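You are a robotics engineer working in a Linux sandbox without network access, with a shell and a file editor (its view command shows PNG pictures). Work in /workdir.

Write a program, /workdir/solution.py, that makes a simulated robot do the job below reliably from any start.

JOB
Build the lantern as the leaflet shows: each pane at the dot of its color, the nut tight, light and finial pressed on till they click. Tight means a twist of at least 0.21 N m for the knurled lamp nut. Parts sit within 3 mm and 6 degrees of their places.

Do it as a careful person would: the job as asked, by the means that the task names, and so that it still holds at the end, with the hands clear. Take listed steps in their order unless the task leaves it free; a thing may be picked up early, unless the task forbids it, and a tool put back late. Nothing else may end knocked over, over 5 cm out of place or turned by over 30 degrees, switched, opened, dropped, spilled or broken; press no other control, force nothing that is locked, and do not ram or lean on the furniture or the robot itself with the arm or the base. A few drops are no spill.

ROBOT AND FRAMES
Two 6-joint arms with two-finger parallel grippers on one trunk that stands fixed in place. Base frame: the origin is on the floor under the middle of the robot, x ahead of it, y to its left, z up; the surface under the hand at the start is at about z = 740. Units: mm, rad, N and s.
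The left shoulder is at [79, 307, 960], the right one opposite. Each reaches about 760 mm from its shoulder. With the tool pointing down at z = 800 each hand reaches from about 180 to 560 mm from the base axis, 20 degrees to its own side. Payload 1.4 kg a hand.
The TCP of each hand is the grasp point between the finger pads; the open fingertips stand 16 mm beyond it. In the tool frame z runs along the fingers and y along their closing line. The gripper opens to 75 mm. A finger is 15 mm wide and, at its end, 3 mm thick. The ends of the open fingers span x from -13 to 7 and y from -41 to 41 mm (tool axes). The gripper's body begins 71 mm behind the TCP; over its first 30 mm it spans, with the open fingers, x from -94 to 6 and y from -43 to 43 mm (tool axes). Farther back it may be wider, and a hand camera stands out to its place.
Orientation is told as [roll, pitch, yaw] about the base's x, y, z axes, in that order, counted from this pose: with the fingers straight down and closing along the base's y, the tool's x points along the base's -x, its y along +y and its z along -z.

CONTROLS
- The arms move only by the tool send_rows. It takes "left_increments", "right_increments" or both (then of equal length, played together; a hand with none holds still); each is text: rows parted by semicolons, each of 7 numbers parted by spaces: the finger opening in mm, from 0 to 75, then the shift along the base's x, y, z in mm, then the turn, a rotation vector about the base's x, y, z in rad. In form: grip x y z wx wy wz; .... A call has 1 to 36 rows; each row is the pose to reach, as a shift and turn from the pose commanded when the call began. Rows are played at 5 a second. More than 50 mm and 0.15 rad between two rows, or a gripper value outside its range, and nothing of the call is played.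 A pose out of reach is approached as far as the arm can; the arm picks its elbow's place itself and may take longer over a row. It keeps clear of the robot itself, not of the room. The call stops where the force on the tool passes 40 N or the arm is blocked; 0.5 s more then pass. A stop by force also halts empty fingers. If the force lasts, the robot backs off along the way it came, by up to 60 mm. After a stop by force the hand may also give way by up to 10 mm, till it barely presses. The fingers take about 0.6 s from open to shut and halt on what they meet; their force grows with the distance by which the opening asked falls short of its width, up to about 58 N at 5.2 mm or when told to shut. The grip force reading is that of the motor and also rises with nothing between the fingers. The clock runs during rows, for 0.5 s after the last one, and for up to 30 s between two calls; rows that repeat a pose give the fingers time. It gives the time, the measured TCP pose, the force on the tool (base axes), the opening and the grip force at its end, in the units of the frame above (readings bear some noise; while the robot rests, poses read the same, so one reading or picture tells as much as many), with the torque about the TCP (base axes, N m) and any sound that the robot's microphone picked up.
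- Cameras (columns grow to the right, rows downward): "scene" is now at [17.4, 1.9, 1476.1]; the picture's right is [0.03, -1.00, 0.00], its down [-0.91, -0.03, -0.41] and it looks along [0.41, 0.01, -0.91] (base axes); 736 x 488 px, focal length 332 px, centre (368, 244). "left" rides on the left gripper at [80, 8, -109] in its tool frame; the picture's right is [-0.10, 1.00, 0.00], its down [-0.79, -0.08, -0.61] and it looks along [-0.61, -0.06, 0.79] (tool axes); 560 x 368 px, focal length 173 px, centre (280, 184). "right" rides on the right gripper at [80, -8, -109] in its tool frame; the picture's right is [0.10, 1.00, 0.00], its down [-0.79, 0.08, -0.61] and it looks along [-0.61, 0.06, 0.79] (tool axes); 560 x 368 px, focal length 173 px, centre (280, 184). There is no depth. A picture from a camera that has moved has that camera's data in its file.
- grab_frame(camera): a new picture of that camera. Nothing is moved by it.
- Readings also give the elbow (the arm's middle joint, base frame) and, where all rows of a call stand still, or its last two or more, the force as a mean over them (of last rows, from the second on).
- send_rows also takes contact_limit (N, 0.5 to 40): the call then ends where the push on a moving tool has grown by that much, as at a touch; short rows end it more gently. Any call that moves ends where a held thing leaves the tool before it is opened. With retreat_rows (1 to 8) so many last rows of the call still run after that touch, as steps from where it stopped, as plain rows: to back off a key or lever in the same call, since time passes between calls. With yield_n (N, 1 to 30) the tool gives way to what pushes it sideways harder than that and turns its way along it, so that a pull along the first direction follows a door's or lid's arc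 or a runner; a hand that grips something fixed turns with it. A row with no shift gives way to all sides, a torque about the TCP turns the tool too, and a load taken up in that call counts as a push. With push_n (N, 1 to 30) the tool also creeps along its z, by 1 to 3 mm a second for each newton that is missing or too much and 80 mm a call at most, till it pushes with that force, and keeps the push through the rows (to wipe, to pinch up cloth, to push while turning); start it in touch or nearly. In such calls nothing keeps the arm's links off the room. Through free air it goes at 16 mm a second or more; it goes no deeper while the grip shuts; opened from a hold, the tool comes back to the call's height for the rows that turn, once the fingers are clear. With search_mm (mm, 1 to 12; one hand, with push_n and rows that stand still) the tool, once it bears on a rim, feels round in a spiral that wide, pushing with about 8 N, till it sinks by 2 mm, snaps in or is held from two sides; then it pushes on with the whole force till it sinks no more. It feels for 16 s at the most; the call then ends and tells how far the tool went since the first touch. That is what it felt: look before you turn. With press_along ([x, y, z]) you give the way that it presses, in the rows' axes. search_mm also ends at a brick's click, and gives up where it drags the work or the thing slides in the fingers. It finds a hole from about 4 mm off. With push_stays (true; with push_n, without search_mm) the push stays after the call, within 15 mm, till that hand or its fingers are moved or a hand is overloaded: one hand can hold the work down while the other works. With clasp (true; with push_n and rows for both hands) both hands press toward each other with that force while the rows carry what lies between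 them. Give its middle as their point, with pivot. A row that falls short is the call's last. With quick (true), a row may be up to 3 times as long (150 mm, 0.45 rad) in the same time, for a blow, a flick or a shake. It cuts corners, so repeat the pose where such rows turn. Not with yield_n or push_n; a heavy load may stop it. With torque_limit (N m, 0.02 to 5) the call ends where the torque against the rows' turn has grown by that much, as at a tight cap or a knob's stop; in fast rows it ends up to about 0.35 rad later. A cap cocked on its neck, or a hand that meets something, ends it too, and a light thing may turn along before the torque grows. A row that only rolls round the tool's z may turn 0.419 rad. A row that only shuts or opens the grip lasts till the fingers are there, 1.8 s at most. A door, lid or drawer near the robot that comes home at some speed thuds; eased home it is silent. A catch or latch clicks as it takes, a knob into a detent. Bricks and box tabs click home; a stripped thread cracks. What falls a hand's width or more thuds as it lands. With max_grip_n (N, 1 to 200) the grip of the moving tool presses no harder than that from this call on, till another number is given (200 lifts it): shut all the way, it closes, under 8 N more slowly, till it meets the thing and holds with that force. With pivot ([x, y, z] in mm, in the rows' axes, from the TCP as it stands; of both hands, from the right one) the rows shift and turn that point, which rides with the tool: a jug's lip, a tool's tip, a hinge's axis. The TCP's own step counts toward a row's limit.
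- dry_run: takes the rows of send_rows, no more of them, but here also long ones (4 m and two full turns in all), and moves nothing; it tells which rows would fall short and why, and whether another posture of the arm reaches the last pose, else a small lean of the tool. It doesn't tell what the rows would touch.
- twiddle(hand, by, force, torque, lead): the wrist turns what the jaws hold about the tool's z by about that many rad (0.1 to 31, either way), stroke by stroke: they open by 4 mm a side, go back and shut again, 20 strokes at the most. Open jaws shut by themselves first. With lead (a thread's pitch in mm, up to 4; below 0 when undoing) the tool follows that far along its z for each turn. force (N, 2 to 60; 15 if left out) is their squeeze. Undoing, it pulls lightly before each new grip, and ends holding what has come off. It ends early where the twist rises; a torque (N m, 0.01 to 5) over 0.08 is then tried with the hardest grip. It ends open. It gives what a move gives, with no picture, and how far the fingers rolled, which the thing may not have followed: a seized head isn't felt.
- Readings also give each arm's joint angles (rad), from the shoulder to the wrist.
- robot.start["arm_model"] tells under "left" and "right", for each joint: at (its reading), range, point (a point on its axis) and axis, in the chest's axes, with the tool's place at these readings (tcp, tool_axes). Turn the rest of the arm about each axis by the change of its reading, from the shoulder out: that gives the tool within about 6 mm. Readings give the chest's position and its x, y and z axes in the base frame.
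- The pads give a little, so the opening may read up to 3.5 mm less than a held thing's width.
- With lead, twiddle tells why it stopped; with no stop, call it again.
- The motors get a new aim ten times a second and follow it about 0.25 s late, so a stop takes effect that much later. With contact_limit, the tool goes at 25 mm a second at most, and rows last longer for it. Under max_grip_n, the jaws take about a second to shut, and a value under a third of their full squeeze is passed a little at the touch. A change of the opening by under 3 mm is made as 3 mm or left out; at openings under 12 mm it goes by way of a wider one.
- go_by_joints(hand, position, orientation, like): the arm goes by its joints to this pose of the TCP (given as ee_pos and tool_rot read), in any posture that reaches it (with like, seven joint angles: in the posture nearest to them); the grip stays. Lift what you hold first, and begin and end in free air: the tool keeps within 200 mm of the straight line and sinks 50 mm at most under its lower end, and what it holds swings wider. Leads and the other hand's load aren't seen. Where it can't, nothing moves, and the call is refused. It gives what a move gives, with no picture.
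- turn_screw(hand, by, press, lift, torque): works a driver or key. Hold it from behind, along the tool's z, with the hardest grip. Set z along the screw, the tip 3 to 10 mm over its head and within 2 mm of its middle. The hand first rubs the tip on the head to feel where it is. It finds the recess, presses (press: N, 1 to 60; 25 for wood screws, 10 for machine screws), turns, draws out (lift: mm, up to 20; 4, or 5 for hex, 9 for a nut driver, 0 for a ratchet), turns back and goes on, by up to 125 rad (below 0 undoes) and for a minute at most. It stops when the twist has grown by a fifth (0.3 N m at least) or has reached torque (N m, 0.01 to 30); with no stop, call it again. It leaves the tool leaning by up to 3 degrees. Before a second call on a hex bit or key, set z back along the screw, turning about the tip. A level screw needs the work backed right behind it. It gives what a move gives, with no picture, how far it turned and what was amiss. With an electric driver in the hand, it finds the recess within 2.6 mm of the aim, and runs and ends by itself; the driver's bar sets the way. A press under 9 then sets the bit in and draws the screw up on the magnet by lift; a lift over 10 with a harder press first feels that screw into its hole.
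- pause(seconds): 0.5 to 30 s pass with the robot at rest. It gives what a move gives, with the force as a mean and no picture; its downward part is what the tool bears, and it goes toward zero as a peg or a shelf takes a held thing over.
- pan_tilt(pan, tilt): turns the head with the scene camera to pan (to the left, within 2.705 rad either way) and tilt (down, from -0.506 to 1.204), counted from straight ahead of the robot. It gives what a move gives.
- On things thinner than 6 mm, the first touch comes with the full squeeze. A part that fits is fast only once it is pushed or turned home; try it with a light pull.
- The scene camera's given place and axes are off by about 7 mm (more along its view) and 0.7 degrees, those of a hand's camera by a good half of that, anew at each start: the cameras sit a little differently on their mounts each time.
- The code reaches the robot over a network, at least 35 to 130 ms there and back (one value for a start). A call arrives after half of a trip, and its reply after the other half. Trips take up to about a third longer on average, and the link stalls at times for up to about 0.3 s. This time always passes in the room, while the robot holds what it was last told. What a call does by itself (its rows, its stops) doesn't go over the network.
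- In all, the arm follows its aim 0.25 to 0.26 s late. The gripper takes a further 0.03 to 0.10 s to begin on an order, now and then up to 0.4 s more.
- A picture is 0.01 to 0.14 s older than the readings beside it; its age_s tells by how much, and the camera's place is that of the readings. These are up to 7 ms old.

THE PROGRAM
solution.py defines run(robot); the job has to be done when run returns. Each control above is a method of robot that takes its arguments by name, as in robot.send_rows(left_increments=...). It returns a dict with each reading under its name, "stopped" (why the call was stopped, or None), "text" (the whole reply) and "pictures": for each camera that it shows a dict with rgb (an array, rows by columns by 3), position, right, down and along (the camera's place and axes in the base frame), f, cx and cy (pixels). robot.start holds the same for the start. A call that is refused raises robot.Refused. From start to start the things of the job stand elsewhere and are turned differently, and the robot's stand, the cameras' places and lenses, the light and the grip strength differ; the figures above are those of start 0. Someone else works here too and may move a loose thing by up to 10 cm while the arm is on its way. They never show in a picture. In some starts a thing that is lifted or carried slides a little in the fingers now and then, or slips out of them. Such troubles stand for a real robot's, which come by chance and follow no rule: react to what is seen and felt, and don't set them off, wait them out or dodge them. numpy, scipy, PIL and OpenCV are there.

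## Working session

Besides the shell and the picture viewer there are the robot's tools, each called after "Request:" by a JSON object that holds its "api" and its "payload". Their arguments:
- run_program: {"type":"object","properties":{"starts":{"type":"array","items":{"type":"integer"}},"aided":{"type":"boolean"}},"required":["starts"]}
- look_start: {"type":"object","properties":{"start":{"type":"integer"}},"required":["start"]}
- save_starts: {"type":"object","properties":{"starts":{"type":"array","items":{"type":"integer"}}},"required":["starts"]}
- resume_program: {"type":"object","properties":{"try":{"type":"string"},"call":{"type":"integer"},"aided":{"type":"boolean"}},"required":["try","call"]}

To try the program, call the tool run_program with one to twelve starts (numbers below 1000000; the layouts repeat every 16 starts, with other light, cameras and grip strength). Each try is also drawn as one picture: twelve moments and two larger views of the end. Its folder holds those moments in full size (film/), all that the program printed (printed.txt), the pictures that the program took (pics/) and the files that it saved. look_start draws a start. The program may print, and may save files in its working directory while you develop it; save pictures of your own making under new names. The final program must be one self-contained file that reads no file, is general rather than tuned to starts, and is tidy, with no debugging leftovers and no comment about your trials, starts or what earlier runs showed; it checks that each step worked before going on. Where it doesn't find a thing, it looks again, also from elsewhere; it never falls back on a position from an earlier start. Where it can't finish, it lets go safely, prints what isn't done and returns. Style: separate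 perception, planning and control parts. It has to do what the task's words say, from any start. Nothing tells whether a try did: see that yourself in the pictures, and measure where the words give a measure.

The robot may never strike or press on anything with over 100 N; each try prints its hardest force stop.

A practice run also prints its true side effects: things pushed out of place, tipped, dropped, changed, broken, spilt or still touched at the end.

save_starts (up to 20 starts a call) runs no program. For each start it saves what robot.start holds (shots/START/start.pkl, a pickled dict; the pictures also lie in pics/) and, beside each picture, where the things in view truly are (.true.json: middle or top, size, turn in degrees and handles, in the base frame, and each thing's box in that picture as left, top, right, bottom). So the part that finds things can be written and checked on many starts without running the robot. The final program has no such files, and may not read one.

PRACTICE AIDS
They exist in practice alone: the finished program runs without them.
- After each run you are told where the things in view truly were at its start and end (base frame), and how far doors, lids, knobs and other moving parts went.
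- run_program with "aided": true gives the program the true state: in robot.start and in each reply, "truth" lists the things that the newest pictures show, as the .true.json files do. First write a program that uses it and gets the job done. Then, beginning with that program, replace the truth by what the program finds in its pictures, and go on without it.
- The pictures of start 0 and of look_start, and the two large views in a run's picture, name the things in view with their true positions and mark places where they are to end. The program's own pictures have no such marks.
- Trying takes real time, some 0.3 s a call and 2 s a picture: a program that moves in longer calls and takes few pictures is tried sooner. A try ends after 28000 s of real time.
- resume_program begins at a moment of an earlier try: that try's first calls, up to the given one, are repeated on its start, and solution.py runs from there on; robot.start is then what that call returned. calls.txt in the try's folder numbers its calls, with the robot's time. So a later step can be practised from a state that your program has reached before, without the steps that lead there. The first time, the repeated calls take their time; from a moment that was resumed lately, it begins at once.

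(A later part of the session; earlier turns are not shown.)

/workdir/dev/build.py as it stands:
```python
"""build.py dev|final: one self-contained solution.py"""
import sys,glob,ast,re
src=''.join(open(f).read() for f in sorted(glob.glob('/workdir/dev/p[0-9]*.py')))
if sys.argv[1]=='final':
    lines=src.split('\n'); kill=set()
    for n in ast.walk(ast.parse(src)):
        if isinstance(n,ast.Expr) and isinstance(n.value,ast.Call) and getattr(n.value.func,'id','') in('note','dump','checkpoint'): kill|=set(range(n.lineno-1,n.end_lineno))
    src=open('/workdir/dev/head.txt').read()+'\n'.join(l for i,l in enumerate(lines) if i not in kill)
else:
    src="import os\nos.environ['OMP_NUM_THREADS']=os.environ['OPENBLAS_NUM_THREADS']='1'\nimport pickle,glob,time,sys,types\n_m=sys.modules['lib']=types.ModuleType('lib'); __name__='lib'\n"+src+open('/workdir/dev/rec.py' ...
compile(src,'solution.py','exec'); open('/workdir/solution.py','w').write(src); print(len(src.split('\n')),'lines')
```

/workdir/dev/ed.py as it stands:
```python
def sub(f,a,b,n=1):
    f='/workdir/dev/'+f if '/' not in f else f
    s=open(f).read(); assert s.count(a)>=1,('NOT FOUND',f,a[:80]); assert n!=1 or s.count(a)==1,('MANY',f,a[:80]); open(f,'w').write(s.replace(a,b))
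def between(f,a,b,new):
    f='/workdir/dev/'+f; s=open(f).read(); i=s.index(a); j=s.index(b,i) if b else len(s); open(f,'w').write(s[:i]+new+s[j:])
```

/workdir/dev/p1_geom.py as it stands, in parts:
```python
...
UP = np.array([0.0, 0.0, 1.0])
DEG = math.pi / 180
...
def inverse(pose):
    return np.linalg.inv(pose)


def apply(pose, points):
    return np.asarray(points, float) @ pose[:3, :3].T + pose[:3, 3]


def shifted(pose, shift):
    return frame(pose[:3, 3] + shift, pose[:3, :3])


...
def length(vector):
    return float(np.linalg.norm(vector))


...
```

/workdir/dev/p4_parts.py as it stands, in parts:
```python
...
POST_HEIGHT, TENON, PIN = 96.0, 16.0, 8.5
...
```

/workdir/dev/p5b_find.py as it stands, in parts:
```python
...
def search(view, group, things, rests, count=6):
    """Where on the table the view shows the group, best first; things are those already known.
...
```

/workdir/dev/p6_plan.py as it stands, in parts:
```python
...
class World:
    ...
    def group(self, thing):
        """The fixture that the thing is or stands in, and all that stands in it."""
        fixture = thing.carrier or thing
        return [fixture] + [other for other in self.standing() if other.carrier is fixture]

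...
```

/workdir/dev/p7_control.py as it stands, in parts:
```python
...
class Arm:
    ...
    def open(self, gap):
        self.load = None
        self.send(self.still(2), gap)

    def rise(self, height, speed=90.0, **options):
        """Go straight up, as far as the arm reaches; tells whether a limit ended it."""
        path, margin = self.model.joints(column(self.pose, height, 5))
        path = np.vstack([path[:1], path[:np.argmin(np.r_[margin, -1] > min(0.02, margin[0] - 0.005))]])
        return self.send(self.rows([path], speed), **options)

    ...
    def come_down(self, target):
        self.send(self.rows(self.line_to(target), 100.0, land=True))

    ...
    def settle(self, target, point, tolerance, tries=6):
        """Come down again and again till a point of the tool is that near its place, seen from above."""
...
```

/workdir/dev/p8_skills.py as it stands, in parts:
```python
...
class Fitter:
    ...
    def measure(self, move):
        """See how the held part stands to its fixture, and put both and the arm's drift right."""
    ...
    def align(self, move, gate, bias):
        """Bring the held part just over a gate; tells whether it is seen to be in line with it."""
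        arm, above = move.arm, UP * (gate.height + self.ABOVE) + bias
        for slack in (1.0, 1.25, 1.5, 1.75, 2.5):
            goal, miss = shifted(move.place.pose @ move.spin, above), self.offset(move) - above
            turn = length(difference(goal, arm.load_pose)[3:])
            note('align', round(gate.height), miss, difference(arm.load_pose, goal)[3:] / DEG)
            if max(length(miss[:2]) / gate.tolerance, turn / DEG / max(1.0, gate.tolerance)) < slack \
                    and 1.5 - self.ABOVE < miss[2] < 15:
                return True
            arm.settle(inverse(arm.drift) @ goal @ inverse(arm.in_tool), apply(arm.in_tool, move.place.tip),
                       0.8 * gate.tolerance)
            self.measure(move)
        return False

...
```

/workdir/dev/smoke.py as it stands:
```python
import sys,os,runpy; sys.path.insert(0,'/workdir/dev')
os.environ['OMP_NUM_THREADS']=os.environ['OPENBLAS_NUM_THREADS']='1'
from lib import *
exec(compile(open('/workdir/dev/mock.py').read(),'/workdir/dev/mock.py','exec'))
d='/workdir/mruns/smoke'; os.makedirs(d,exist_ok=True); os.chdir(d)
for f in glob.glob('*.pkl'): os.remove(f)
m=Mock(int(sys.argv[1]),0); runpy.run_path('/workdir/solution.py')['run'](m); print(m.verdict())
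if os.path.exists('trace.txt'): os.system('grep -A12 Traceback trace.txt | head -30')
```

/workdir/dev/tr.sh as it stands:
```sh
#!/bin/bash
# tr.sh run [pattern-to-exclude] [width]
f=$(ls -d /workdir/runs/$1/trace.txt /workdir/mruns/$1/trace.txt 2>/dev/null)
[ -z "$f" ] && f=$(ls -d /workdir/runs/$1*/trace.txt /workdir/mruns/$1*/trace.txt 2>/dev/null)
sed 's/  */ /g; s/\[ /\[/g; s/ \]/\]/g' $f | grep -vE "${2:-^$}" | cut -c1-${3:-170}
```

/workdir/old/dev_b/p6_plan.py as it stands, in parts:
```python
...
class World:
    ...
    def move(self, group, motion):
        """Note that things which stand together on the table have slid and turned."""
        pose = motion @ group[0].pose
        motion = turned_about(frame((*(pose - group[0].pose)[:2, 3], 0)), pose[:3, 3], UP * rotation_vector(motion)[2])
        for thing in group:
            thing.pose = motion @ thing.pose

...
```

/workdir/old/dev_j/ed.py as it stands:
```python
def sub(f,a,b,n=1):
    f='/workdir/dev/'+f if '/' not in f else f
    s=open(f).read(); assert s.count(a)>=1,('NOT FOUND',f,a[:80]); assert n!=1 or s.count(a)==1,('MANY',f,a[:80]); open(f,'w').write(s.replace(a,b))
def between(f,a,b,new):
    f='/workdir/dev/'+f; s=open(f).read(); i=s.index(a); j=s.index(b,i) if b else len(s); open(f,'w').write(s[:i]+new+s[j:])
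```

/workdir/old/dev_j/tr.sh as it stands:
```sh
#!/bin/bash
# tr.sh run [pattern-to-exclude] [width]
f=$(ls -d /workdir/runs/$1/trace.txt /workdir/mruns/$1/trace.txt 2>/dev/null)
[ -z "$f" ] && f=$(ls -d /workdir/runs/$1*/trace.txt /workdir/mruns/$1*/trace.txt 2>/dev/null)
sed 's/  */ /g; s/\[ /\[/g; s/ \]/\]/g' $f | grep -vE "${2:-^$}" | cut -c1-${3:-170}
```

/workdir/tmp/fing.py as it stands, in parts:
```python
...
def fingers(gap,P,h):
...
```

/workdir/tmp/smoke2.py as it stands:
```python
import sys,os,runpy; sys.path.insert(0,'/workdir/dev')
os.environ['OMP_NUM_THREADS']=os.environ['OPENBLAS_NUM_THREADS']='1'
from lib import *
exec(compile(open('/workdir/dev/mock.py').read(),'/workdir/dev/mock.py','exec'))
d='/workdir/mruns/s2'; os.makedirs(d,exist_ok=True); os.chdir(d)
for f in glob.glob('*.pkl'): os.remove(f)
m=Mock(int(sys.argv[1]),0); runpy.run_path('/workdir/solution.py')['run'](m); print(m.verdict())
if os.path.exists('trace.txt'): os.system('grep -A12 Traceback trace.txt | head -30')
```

```bash
cd /workdir; cat > tmp/sheet.py <<'EOF'
import sys,glob,json,cv2,numpy as np
run=sys.argv[1]; tiles=[]
for n in sys.argv[2:]:
    f=glob.glob(f'/workdir/runs/{run}/pics/{int(n):03d}_*.png')[0]; im=cv2.resize(cv2.imread(f),(560,368))
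    cv2.putText(im,f.split('/')[-1][:-4],(4,16),0,.55,(0,255,255),2); tiles.append(im)
while len(tiles)%3: tiles.append(tiles[0]*0)
cv2.imwrite('/workdir/tmp/o.png',np.vstack([np.hstack(tiles[i:i+3]) for i in range(0,len(tiles),3)]))
EOF
python tmp/sheet.py 040_start119 399 406 407 414 415 423 424 431 432 439 440 447; for n in 406 414 423 431 439 446 455 460 466 474 482 486 495 502 508 514 519 522 527 536 545 548 555 558 563 569 575 581 585 590 595 602 608 611 615 620 627 632 638 644; do python - <<EOF
import json
a=json.load(open('/workdir/runs/040_start119/pics/${n}_right.json')); b=json.load(open('/workdir/runs/040_start119/pics/%d_left.json'%($n+1))); print($n,a['position'],a['along'],'|',b['position'])
EOF
done
```

```text
406 [290.2, -11.8, 1034.9] [0.718, 0.4745, -0.5094] | [201.7, 205.3, 914.4]
414 [296.8, -9.7, 1006.8] [0.7382, 0.4876, -0.4664] | [201.5, 205.3, 914.1]
423 [289.2, -13.2, 989.6] [0.7833, 0.5208, -0.3395] | [201.6, 205.3, 914.1]
431 [285.1, -16.5, 971.2] [0.8117, 0.5394, -0.224] | [201.7, 205.0, 914.2]
439 [282.9, -18.2, 955.8] [0.8249, 0.5461, -0.146] | [201.8, 204.9, 914.2]
446 [283.2, -17.8, 934.0] [0.834, 0.5517, -0.0005] | [201.9, 204.8, 914.2]
455 [284.8, -18.1, 916.1] [0.8257, 0.5527, 0.113] | [202.0, 205.0, 914.2]
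460 [287.6, -15.8, 899.2] [0.8073, 0.5476, 0.2205] | [202.1, 204.9, 914.2]
466 [291.4, -12.7, 884.9] [0.7882, 0.5323, 0.3091] | [202.1, 204.9, 914.2]
474 [293.9, -12.8, 868.8] [0.769, 0.5198, 0.3719] | [202.2, 204.8, 914.3]
482 [302.9, -4.5, 852.8] [0.708, 0.4847, 0.5136] | [202.3, 204.7, 914.4]
486 [299.8, -8.9, 857.5] [0.7169, 0.4982, 0.4876] | [177.2, 227.6, 993.3]
495 [304.5, -2.7, 853.1] [0.7006, 0.4866, 0.5218] | [177.5, 227.8, 994.0]
502 [305.9, -2.1, 855.1] [0.7096, 0.4764, 0.5191] | [177.5, 227.9, 994.1]
508 [305.3, -1.3, 857.0] [0.7028, 0.4734, 0.5311] | [177.4, 227.9, 994.1]
514 [308.0, 3.5, 781.9] [0.6843, 0.4523, 0.572] | [177.6, 228.0, 994.1]
519 [304.9, 0.9, 856.3] [0.7043, 0.4739, 0.5284] | [177.6, 228.0, 994.2]
522 [306.7, 0.0, 855.0] [0.7027, 0.4698, 0.5342] | [177.6, 228.0, 994.2]
527 [309.3, 2.2, 783.1] [0.6891, 0.4608, 0.5593] | [177.8, 228.2, 994.0]
536 [305.1, 1.3, 855.5] [0.6917, 0.4742, 0.5448] | [177.9, 228.2, 994.2]
545 [304.5, -2.1, 860.8] [0.7099, 0.4771, 0.5181] | [178.0, 228.3, 994.2]
548 [307.3, -0.4, 856.3] [0.7046, 0.4674, 0.5339] | [178.0, 228.3, 994.2]
555 [305.9, -2.8, 861.4] [0.7097, 0.4786, 0.5171] | [178.0, 228.3, 994.2]
558 [307.4, -1.3, 858.0] [0.7076, 0.4731, 0.5248] | [178.0, 228.3, 994.2]
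563 [304.7, 0.7, 861.6] [0.7072, 0.4737, 0.5249] | [178.0, 228.3, 994.2]
569 [304.9, -0.1, 861.5] [0.7107, 0.4763, 0.5178] | [178.0, 228.3, 994.2]
575 [307.4, 2.4, 784.6] [0.6984, 0.4641, 0.5448] | [178.0, 228.3, 994.2]
581 [303.5, -2.6, 861.5] [0.7085, 0.4883, 0.5095] | [178.0, 228.3, 994.2]
585 [305.7, -2.1, 859.1] [0.7021, 0.474, 0.5314] | [178.0, 228.3, 994.2]
590 [310.5, 3.5, 780.7] [0.6784, 0.4465, 0.5835] | [178.0, 228.3, 994.2]
595 [356.6, -345.3, 938.3] [0.8591, 0.1036, -0.5011] | [343.2, -135.1, 822.9]
602 [331.5, -346.0, 845.2] [0.9927, 0.1188, -0.0218] | [343.3, -135.5, 822.6]
608 [318.2, -349.5, 859.5] [0.9901, 0.1385, -0.0197] | [343.3, -135.6, 822.2]
611 [304.7, -349.4, 859.9] [0.9913, 0.1314, -0.0059] | [343.7, -135.3, 822.3]
615 [312.7, -348.1, 796.3] [0.9249, 0.1088, 0.3642] | [343.7, -135.3, 822.1]
620 [320.0, -343.6, 794.5] [0.9088, 0.0943, 0.4065] | [343.7, -135.3, 822.0]
627 [319.0, -342.4, 794.3] [0.9026, 0.0769, 0.4235] | [343.7, -135.4, 821.9]
632 [300.5, -342.1, 804.7] [0.9447, 0.078, 0.3184] | [343.8, -135.4, 821.8]
638 [288.6, -340.5, 811.2] [0.9391, 0.0715, 0.336] | [343.8, -135.4, 821.8]
644 [290.9, -342.2, 835.7] [0.9318, 0.0689, 0.3565] | [344.0, -135.7, 821.7]
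```

View /workdir/tmp/o.png

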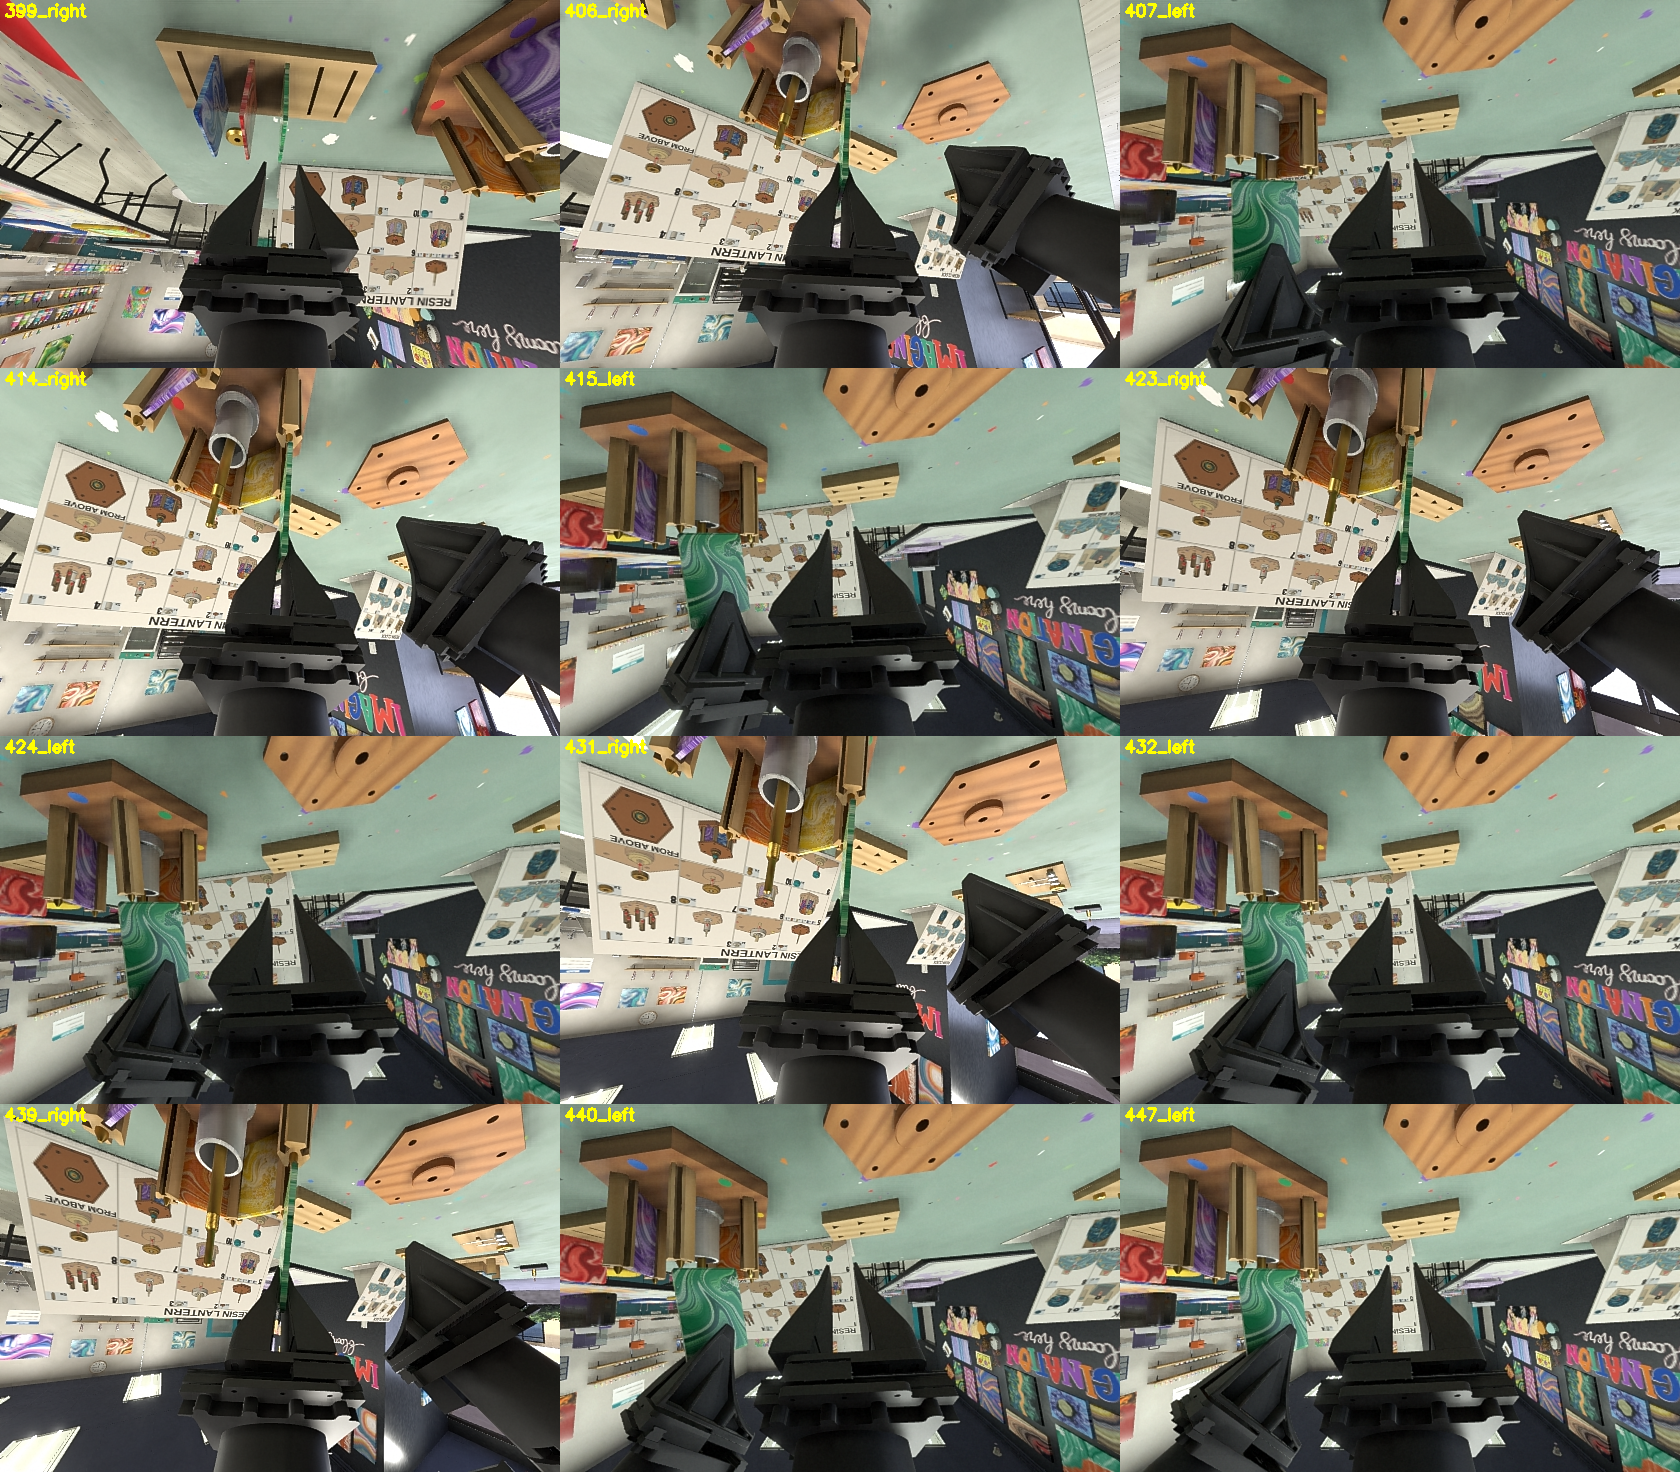

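```bash
cd /workdir; cat > tmp/crop.py <<'EOF'
import sys,glob,json,cv2,numpy as np
run=sys.argv[1]; x0,y0,x1,y1=map(int,sys.argv[2].split(',')); k=float(sys.argv[3]); cols=int(sys.argv[4]); tiles=[]
for n in sys.argv[5:]:
    f=glob.glob(f'/workdir/runs/{run}/pics/{int(n):03d}_*.png')[0]; im=cv2.resize(cv2.imread(f)[y0:y1,x0:x1][::-1,::-1],None,fx=k,fy=k,interpolation=cv2.INTER_CUBIC)
    im=(255*(im/255)**.7).astype(np.uint8)
    cv2.putText(im,f.split('/')[-1][:-4],(4,16),0,.55,(0,255,255),2); tiles.append(im)
while len(tiles)%cols: tiles.append(tiles[0]*0)
cv2.imwrite('/workdir/tmp/o.png',np.vstack([np.hstack(tiles[i:i+cols]) for i in range(0,len(tiles),cols)]))
EOF
python tmp/crop.py 040_start119 95,130,215,300 3.3 4 407 415 424 432 440 447 456 461 467 475 483
```

```text
(no output)
```

View /workdir/tmp/o.png

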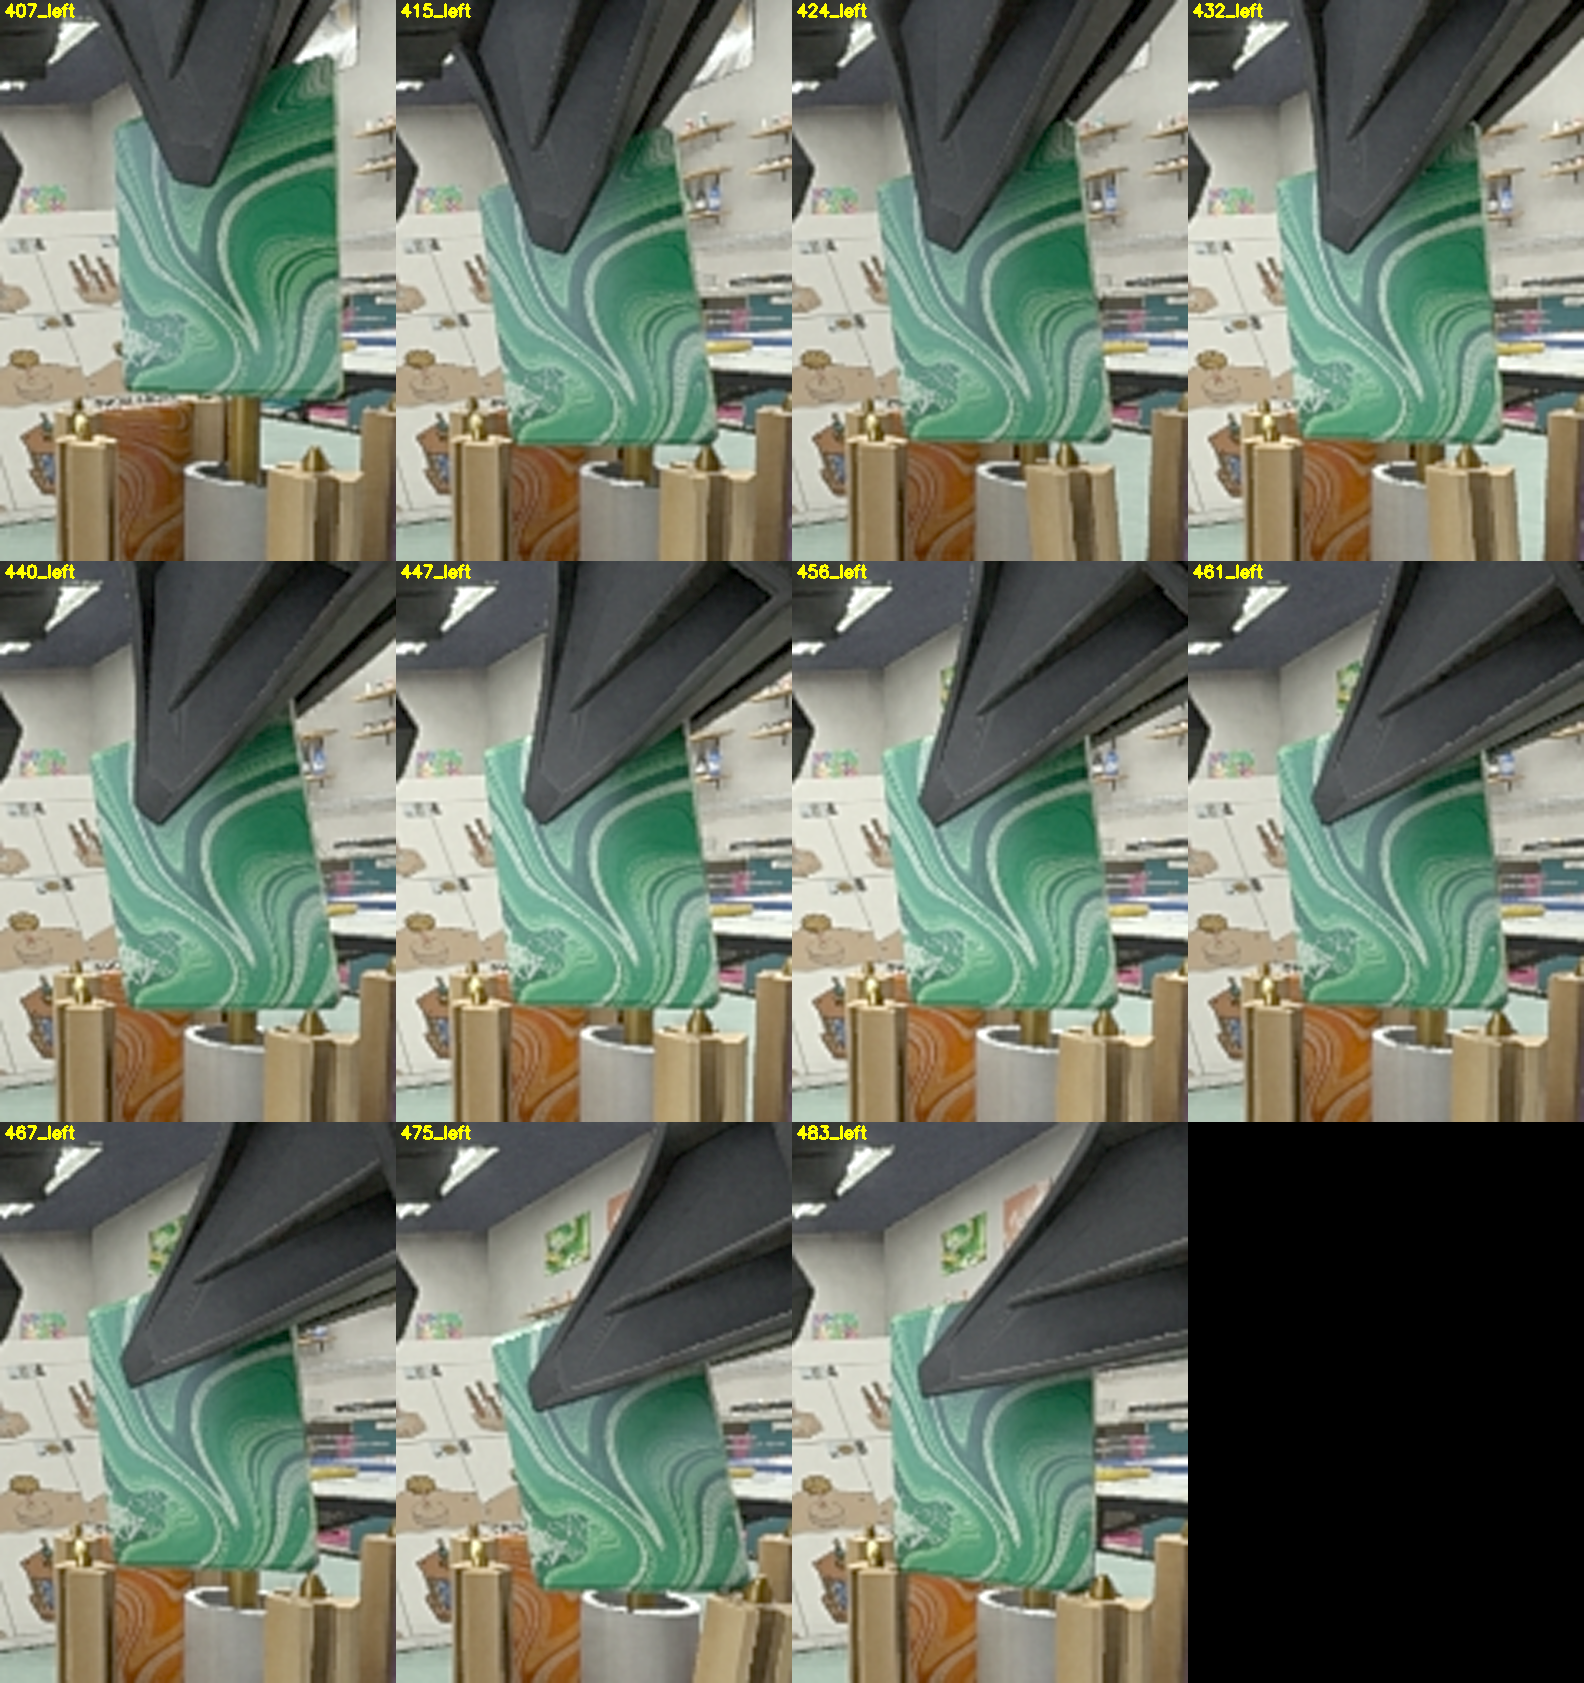

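```bash
cd /workdir; cat > tmp/s1.py <<'EOF'
import re,glob,numpy as np,collections
tot=collections.Counter(); ev=[]; first=collections.defaultdict(list)
for f in sorted(glob.glob('runs/03[6-9]_*/trace.txt')+glob.glob('runs/041*/trace.txt')):
    kind=None; prev=None; al=None
    for l in open(f):
        m=re.search(r'MOVE carry (\w+)',l)
        if m: kind=m.group(1); tot[kind]+=1; prev=None; n=0; continue
        m=re.search(r'align (\d+) \[(.*?)\] \[(.*?)\]',l)
        if m:
            al=np.array(m.group(2).split(),float); prev='align'
            if n==1: first[kind].append(np.hypot(*al[:2]))
        if 'sank' in l: prev='sank'
        m=re.search(r'^\[(\d+)\]\s+measure.*dG \[(.*?)\]',l)
        if m:
            n+=1; v=np.array(m.group(2).split(),float)
            if prev=='align' and np.linalg.norm(v[3:])>0.055: ev.append((f.split('/')[1],m.group(1),kind,al.round(1).tolist(),v.round(2).tolist()))
print(tot)
for k,v in first.items(): print(k,np.percentile(v,[25,50,75,95]).round(1))
for e in ev: print(*e)
EOF
python tmp/s1.py | cut -c1-150
```

```text
Traceback (most recent call last):
  File "/workdir/tmp/s1.py", line 15, in <module>
    n+=1; v=np.array(m.group(2).split(),float)
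    ^
NameError: name 'n' is not defined. Did you mean: 'np'?
```

```bash
cd /workdir; sed -i 's/kind=None; prev=None; al=None/kind=None; prev=None; al=None; n=0/' tmp/s1.py; python tmp/s1.py | cut -c1-150
```

```text
Counter({'pane': 245, 'post': 225, 'finial': 60, 'nut': 43, 'cap': 42, 'light': 40, 'roof': 40, 'bead': 39, 'tube': 38})
light [3.  4.2 5.2 7.6]
tube [5.2 6.2 8.1 8.6]
post [2.7 3.7 5.  6.4]
pane [5.1 6.5 7.8 9.5]
roof [3.4 4.5 5.  6.5]
cap [3.9 4.6 5.7 6.8]
nut [4.  5.4 6.1 7.3]
bead [3.7 4.7 5.5 9.2]
finial [ 6.2  8.3  8.9 10.2]
037_start45 180 post [-4.3, 9.7, 16.3] [13.09, -0.7, -2.71, -0.04, 0.01, -0.06]
037_start52 416 pane [0.0, 1.8, 0.9] [-19.08, 0.68, 12.76, -0.01, -0.29, -0.01]
037_start53 441 roof [0.7, 1.0, 1.1] [1.01, -0.04, 1.55, 0.04, 0.0, 0.07]
038_start63 56 light [-7.6, -3.3, 19.2] [0.48, -0.1, 0.02, 0.0, 0.06, -0.0]
039_start106 700 finial [-7.2, -1.5, 17.8] [-0.71, 0.3, -0.23, 0.0, -0.07, -0.0]
039_start111 600 finial [-0.1, -1.1, 2.6] [-4.15, 1.16, -0.96, 0.01, -0.14, -0.01]
039_start111 605 finial [1.0, -3.6, -3.8] [-0.93, -1.01, -12.56, -0.01, -0.27, 0.01]
```

```bash
cd /workdir; PYTHONPATH=dev python - <<'EOF'
from ed import *
f='p8_skills.py'
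sub(f,'''        """Bring the held part just over a gate; tells whether it is seen to be in line with it."""
''','''        """Bring the held part just over a gate; tells whether it is seen to be in line with it.

        A large correction is made higher up, where the part cannot catch on a pin and swivel in the fingers.
        """
''')
sub(f,'''            arm.settle(inverse(arm.drift) @ goal @ inverse(arm.in_tool), apply(arm.in_tool, move.place.tip),
                       0.8 * gate.tolerance)
''','''            target = inverse(arm.drift) @ goal @ inverse(arm.in_tool)
            if length(miss[:2]) > gate.tolerance + 2 or turn > 3 * DEG:
                if miss[2] < PIN - 2:
                    arm.rise(PIN - miss[2], 50.0)
                arm.come_down(shifted(target, UP * PIN))
            arm.settle(target, apply(arm.in_tool, move.place.tip), 0.8 * gate.tolerance)
''')
EOF
dev/tr.sh 041_start119 'settle' 170 | sed -n '/MOVE carry cap/,/MOVE carry nut/p'; grep -c "has left" runs/03[6-9]*/trace.txt | grep -v ":0"; grep -h "has left" runs/03[3-9]*/trace.txt | sed 's/.*TROUBLE//' | sort | uniq -c
```

```text
[461] MOVE carry cap right 1.17 tilt 25.0 from [569.6 -291.18 740.] to [409.48 8.67 882.] clock 798.8
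[461] go [('right', 1, 16)]
[463] aim cap 0.74 [110] [-2.06 -1.76 0.15 -0. -0. -0.]
[465] aim cap 0.69 [103] [0.67 -0.49 -1.11 0. 0. -0.]
[467] shut [-0.44 -1.25 0.95] F [-4.8 0.3 3.1] T [0.05 -0.02 0.01] gap 38.2/52 
[468] go [('left', 2, 9), ('right', 2, 19)]
[469] stopped: stopped in row 6 (right hand): the held thing left the tool; the commanded pose is now the measured one
[469] TROUBLE the cap has left the right hand
[469] checkpoint
[471] go [('right', 2, 11)]
[473] search cap [0.67] [553.4 -182.7 740.]
[473] checkpoint
[473] MOVE carry cap right 1.16 tilt 25.0 from [553.4 -182.7 740.] to [409.48 8.67 882.] clock 820.1
[473] go [('right', 2, 10)]
[475] aim cap 0.72 [108] [0.45 -0.89 -0.01 0. -0. 0.]
[477] aim cap 0.62 [101] [0.82 0.1 -0.65 -0. 0. 0.]
[479] shut [-0.96 -0.07 0.92] F [-1.7 -0.3 4.9] T [0.14 -0.02 0.02] gap 38.4/51 
[480] go [('left', 1, 3), ('right', 2, 17)]
[483] measure 0.62 0.62 slid [0.9 -0.55 0.01] dG [0.7 -0.06 0.01 -0. 0. 0.] drift [-0.75 -0.8 -0.51]
[483] align 50 [-4.2 -3.4 19.25] [-0.62 0.7 -0.54]
[488] measure 0.64 0.61 slid [0.27 -0.09 0.] dG [0.01 0.05 0.05 0. 0. -0.] drift [-0.74 -0.68 -0.36]
[488] align 50 [-0.31 0.96 -0.87] [-0.08 0.07 0.02]
[489] sank 46 [-0.33 0.7 46.53] F [6.7 5.9 2.7] T [-0.01 0.13 -0.04] gap 38.4/51 
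[490] sank 24 [-0.2 1.17 28.24] F [-1.7 -0.5 1.4] T [-0.01 0.12 -0.02] gap 38.2/51 
[491] press 5 -16.27 F [0. 0.4 2.5] T [-0.01 0.1 -0.01] gap 38.2/51 
[492] press 5 -12.97 F [0.4 0.7 5.1] T [-0.14 -0.03 -0.02] gap 38.2/51 
[493] press 5 0.01 F [-2.7 -1.7 6.9] T [-0.13 -0.02 -0.01] gap 38.2/51 
[493] sank 24 [-0.22 0.62 -0.98] F [-2.7 -1.7 6.9] T [-0.13 -0.02 -0.01] gap 38.2/51 
[493] at [-0.22 0.62 -0.98]
[497] seat cap 2 0.71 [0.03 0.36 0.39 -0. 0. -0.]
[497] checkpoint
[497] MOVE carry nut right 1.25 tilt 25.0 from [238.82 -97.99 740.] to [410.65 8.03 897.5] clock 857.2
runs/037_start45/trace.txt:1
runs/037_start48/trace.txt:1
runs/037_start53/trace.txt:1
      1  the cap has left the left hand
      1  the nut has left the right hand
      1  the roof has left the left hand
```

```bash
cd /workdir; cat > tmp/cams.py <<'EOF'
import sys,glob,json
run,a,b=sys.argv[1],int(sys.argv[2]),int(sys.argv[3])
for f in sorted(glob.glob(f'/workdir/runs/{run}/pics/*.json')):
    n=f.split('/')[-1][:-5]
    if a<=int(n.split('_')[0])<=b: print(n,[round(x) for x in json.load(open(f))['position']],end='; ')
EOF
python tmp/cams.py 040_start122 470 600; echo; grep -h -B6 "has left" runs/037_start4[58]/trace.txt runs/037_start53/trace.txt | cut -c1-150
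```

```text
470_right [239, -105, 946]; 471_left [140, 85, 925]; 473_right [390, -366, 941]; 475_right [389, -365, 900]; 481_right [293, -210, 1033]; 482_left [203, -14, 927]; 485_right [298, -209, 1007]; 486_left [204, -14, 927]; 491_right [299, -208, 946]; 492_left [204, -14, 927]; 494_left [251, 384, 862]; 496_left [249, 382, 828]; 501_left [318, 24, 1033]; 502_right [408, -322, 982]; 506_left [320, 22, 1017]; 507_right [409, -322, 982]; 510_left [319, 22, 989]; 511_right [409, -322, 983]; 514_left [320, 22, 988]; 515_right [409, -322, 983]; 520_left [319, 22, 988]; 521_right [409, -322, 983]; 529_left [319, 22, 975]; 530_right [409, -322, 983]; 533_right [163, -356, 934]; 535_right [161, -358, 899]; 542_right [161, -407, 929]; 544_right [171, -352, 934]; 546_right [166, -353, 898]; 554_right [205, -337, 902]; 556_right [211, -341, 876]; 558_right [213, -344, 840]; 564_right [287, -180, 1045]; 565_left [503, 159, 1011]; 568_right [290, -180, 1026]; 569_left [503, 159, 1011]; 572_right [289, -180, 995]; 573_left [503, 158, 1011]; 576_right [290, -179, 980]; 577_left [503, 159, 1011]; 581_right [293, -177, 1020]; 582_left [503, 159, 1011]; 584_right [166, -239, 937]; 586_right [163, -237, 897]; 593_right [388, -95, 1108]; 594_left [503, 159, 1011]; 596_right [395, -94, 1086]; 597_left [503, 159, 1011]; 600_right [394, -94, 1058]; 
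[401] MOVE carry nut right 1.58 tilt 30.0 from [ 338.2  -141.97  740.  ] to [368.44 112.33 897.5 ]  clock 694.9
[401]   go [('right', 2, 22)]
[403] aim nut 0.71 [93] [ 0.87  0.88 -1.65 -0.    0.   -0.  ]
[405] aim nut 0.63 [93] [ 0.87  0.86  0.35 -0.    0.    0.  ]
[407] shut [-0.44 -0.28  0.25] F [-2.5 -0.8  3.2] T [ 0.07  0.04 -0.01] gap 25.0/53 
[408] stopped: stopped in row 5 (right hand): the held thing left the tool; the commanded pose is now the measured one
[408] TROUBLE the nut has left the right hand
--
[453]   go [('left', 3, 23)]
[455] aim cap 0.86 [110] [-1.7  -1.26  0.04  0.    0.   -0.  ]
[457] aim cap 0.84 [106] [-0.34 -0.79 -0.25  0.    0.    0.  ]
[459] shut [-0.3  -0.33  1.31] F [ 1.3 -1.3  7.3] T [ 0.1   0.05 -0.09] gap 38.1/58 
[460]   go [('right', 1, 6), ('left', 3, 17)]
[461] stopped: stopped in row 5 (left hand): the held thing left the tool; the commanded pose is now the measured one
[461] TROUBLE the cap has left the left hand
--
[403] aim roof 0.64 [278] [ 3.1   1.58  0.84  0.   -0.   -0.  ]
[405] aim roof 0.67 [261] [ 0.69  0.2   0.19  0.   -0.   -0.  ]
[407] shut [-0.21 -0.61  0.71] F [-1.1  1.4  6.8] T [-0.08  0.13 -0.05] gap 44.4/54 
[408]   go [('right', 1, 12), ('left', 2, 21)]
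[409] stopped: stopped in row 6 (left hand): the held thing left the tool; the commanded pose is now the measured one
[409] heard: thud
[409] TROUBLE the roof has left the left hand
```

```bash
cd /workdir; python tmp/sheet.py 040_start122 533 535 542 544 546 554 556 558 564; awk '$1>=488 && $1<=520' runs/040_start122/calls.txt | tr '\n' ';'
```

```text
488 914.6 s send_rows;489 916.4 s send_rows;490 919.2 s send_rows;491 919.3 s grab_frame;492 925.3 s send_rows;493 925.4 s grab_frame;494 927.8 s send_rows;495 928.0 s grab_frame;496 930.3 s send_rows;497 931.5 s send_rows;498 933.3 s send_rows;499 936.7 s send_rows;500 938.0 s send_rows;501 939.8 s send_rows;502 943.7 s send_rows;503 943.8 s grab_frame;504 947.8 s send_rows;505 947.9 s grab_frame;506 950.4 s send_rows;507 950.5 s grab_frame;508 952.7 s send_rows;509 954.5 s send_rows;510 956.2 s send_rows;511 961.8 s send_rows;512 961.9 s grab_frame;513 962.0 s grab_frame;514 964.9 s send_rows;515 967.1 s send_rows;516 967.2 s grab_frame;517 967.3 s grab_frame;518 969.9 s send_rows;519 972.3 s send_rows;520 972.4 s grab_frame;
```

View /workdir/tmp/o.png

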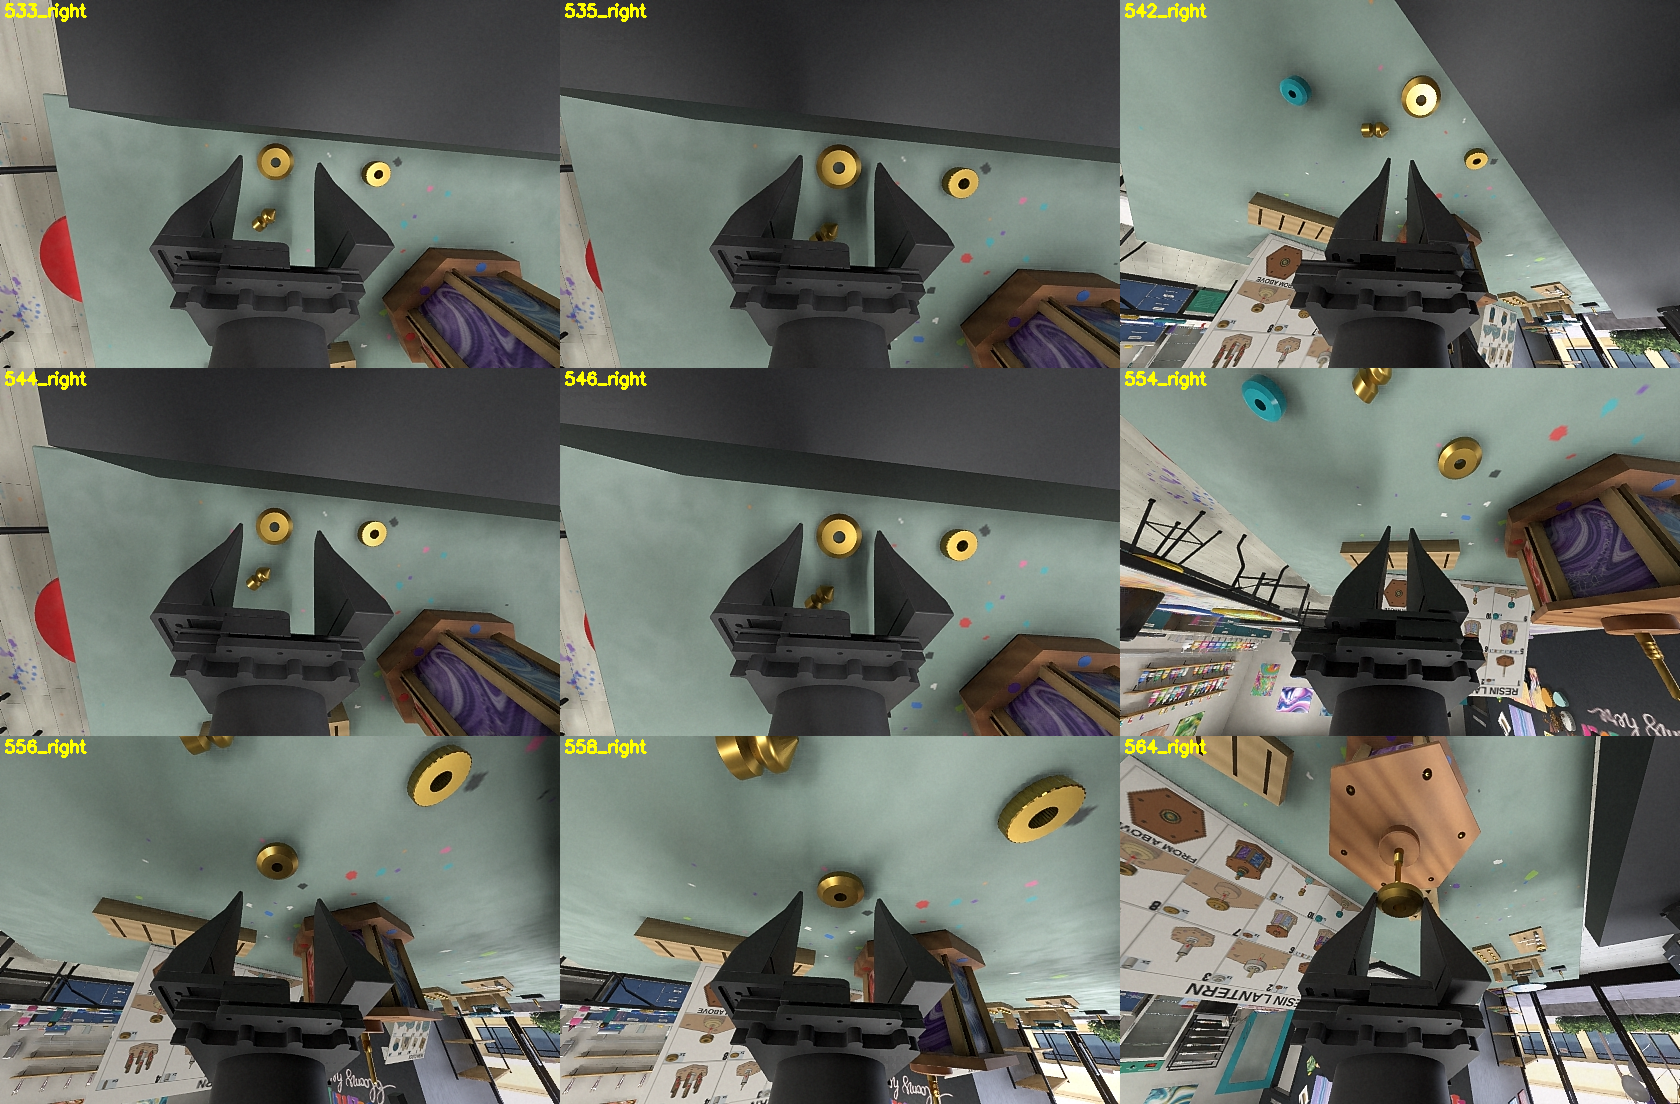

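```bash
cd /workdir; python dev/build.py final; python dev/lint.py; python dev/smoke.py 7 | tail -3 & python tmp/smoke2.py 13 | tail -3; wait; diff old/final_040.py solution.py
```

```text
2672 lines
attrs never read set()
{120: 0, 125: 0, 130: 0, 135: 0}
['open(', 'note', 'open(', 'open(', 'open(']
done: finial
the lantern is built
missing [] tq 0.31 clock 937 cpu 91 calls 486 pics 202 problems 2 ['collision left -1.4 thing 1 [362. 107. 883.]', 'collision right -1.1 thing 6 [364. 101. 898.]']
done: finial
the lantern is built
missing [] tq 0.31 clock 985 cpu 94 calls 518 pics 213 problems 4 ['collision left -2.2 thing 1 [413.  13. 882.]', 'collision right -1.3 thing 7 [ 580. -293.  756.]', 'collision right -1.2 thing 1 [ 580. -293.  756.]', 'collision right -1.4 thing 7 [414.   7. 898.]']
2345c2345,2348
<         """Bring the held part just over a gate; tells whether it is seen to be in line with it."""
---
>         """Bring the held part just over a gate; tells whether it is seen to be in line with it.
> 
>         A large correction is made higher up, where the part cannot catch on a pin and swivel in the fingers.
>         """
2353,2354c2356,2361
<             arm.settle(inverse(arm.drift) @ goal @ inverse(arm.in_tool), apply(arm.in_tool, move.place.tip),
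<                        0.8 * gate.tolerance)
---
>             target = inverse(arm.drift) @ goal @ inverse(arm.in_tool)
>             if length(miss[:2]) > gate.tolerance + 2 or turn > 3 * DEG:
>                 if miss[2] < PIN - 2:
>                     arm.rise(PIN - miss[2], 50.0)
>                 arm.come_down(shifted(target, UP * PIN))
>             arm.settle(target, apply(arm.in_tool, move.place.tip), 0.8 * gate.tolerance)
```

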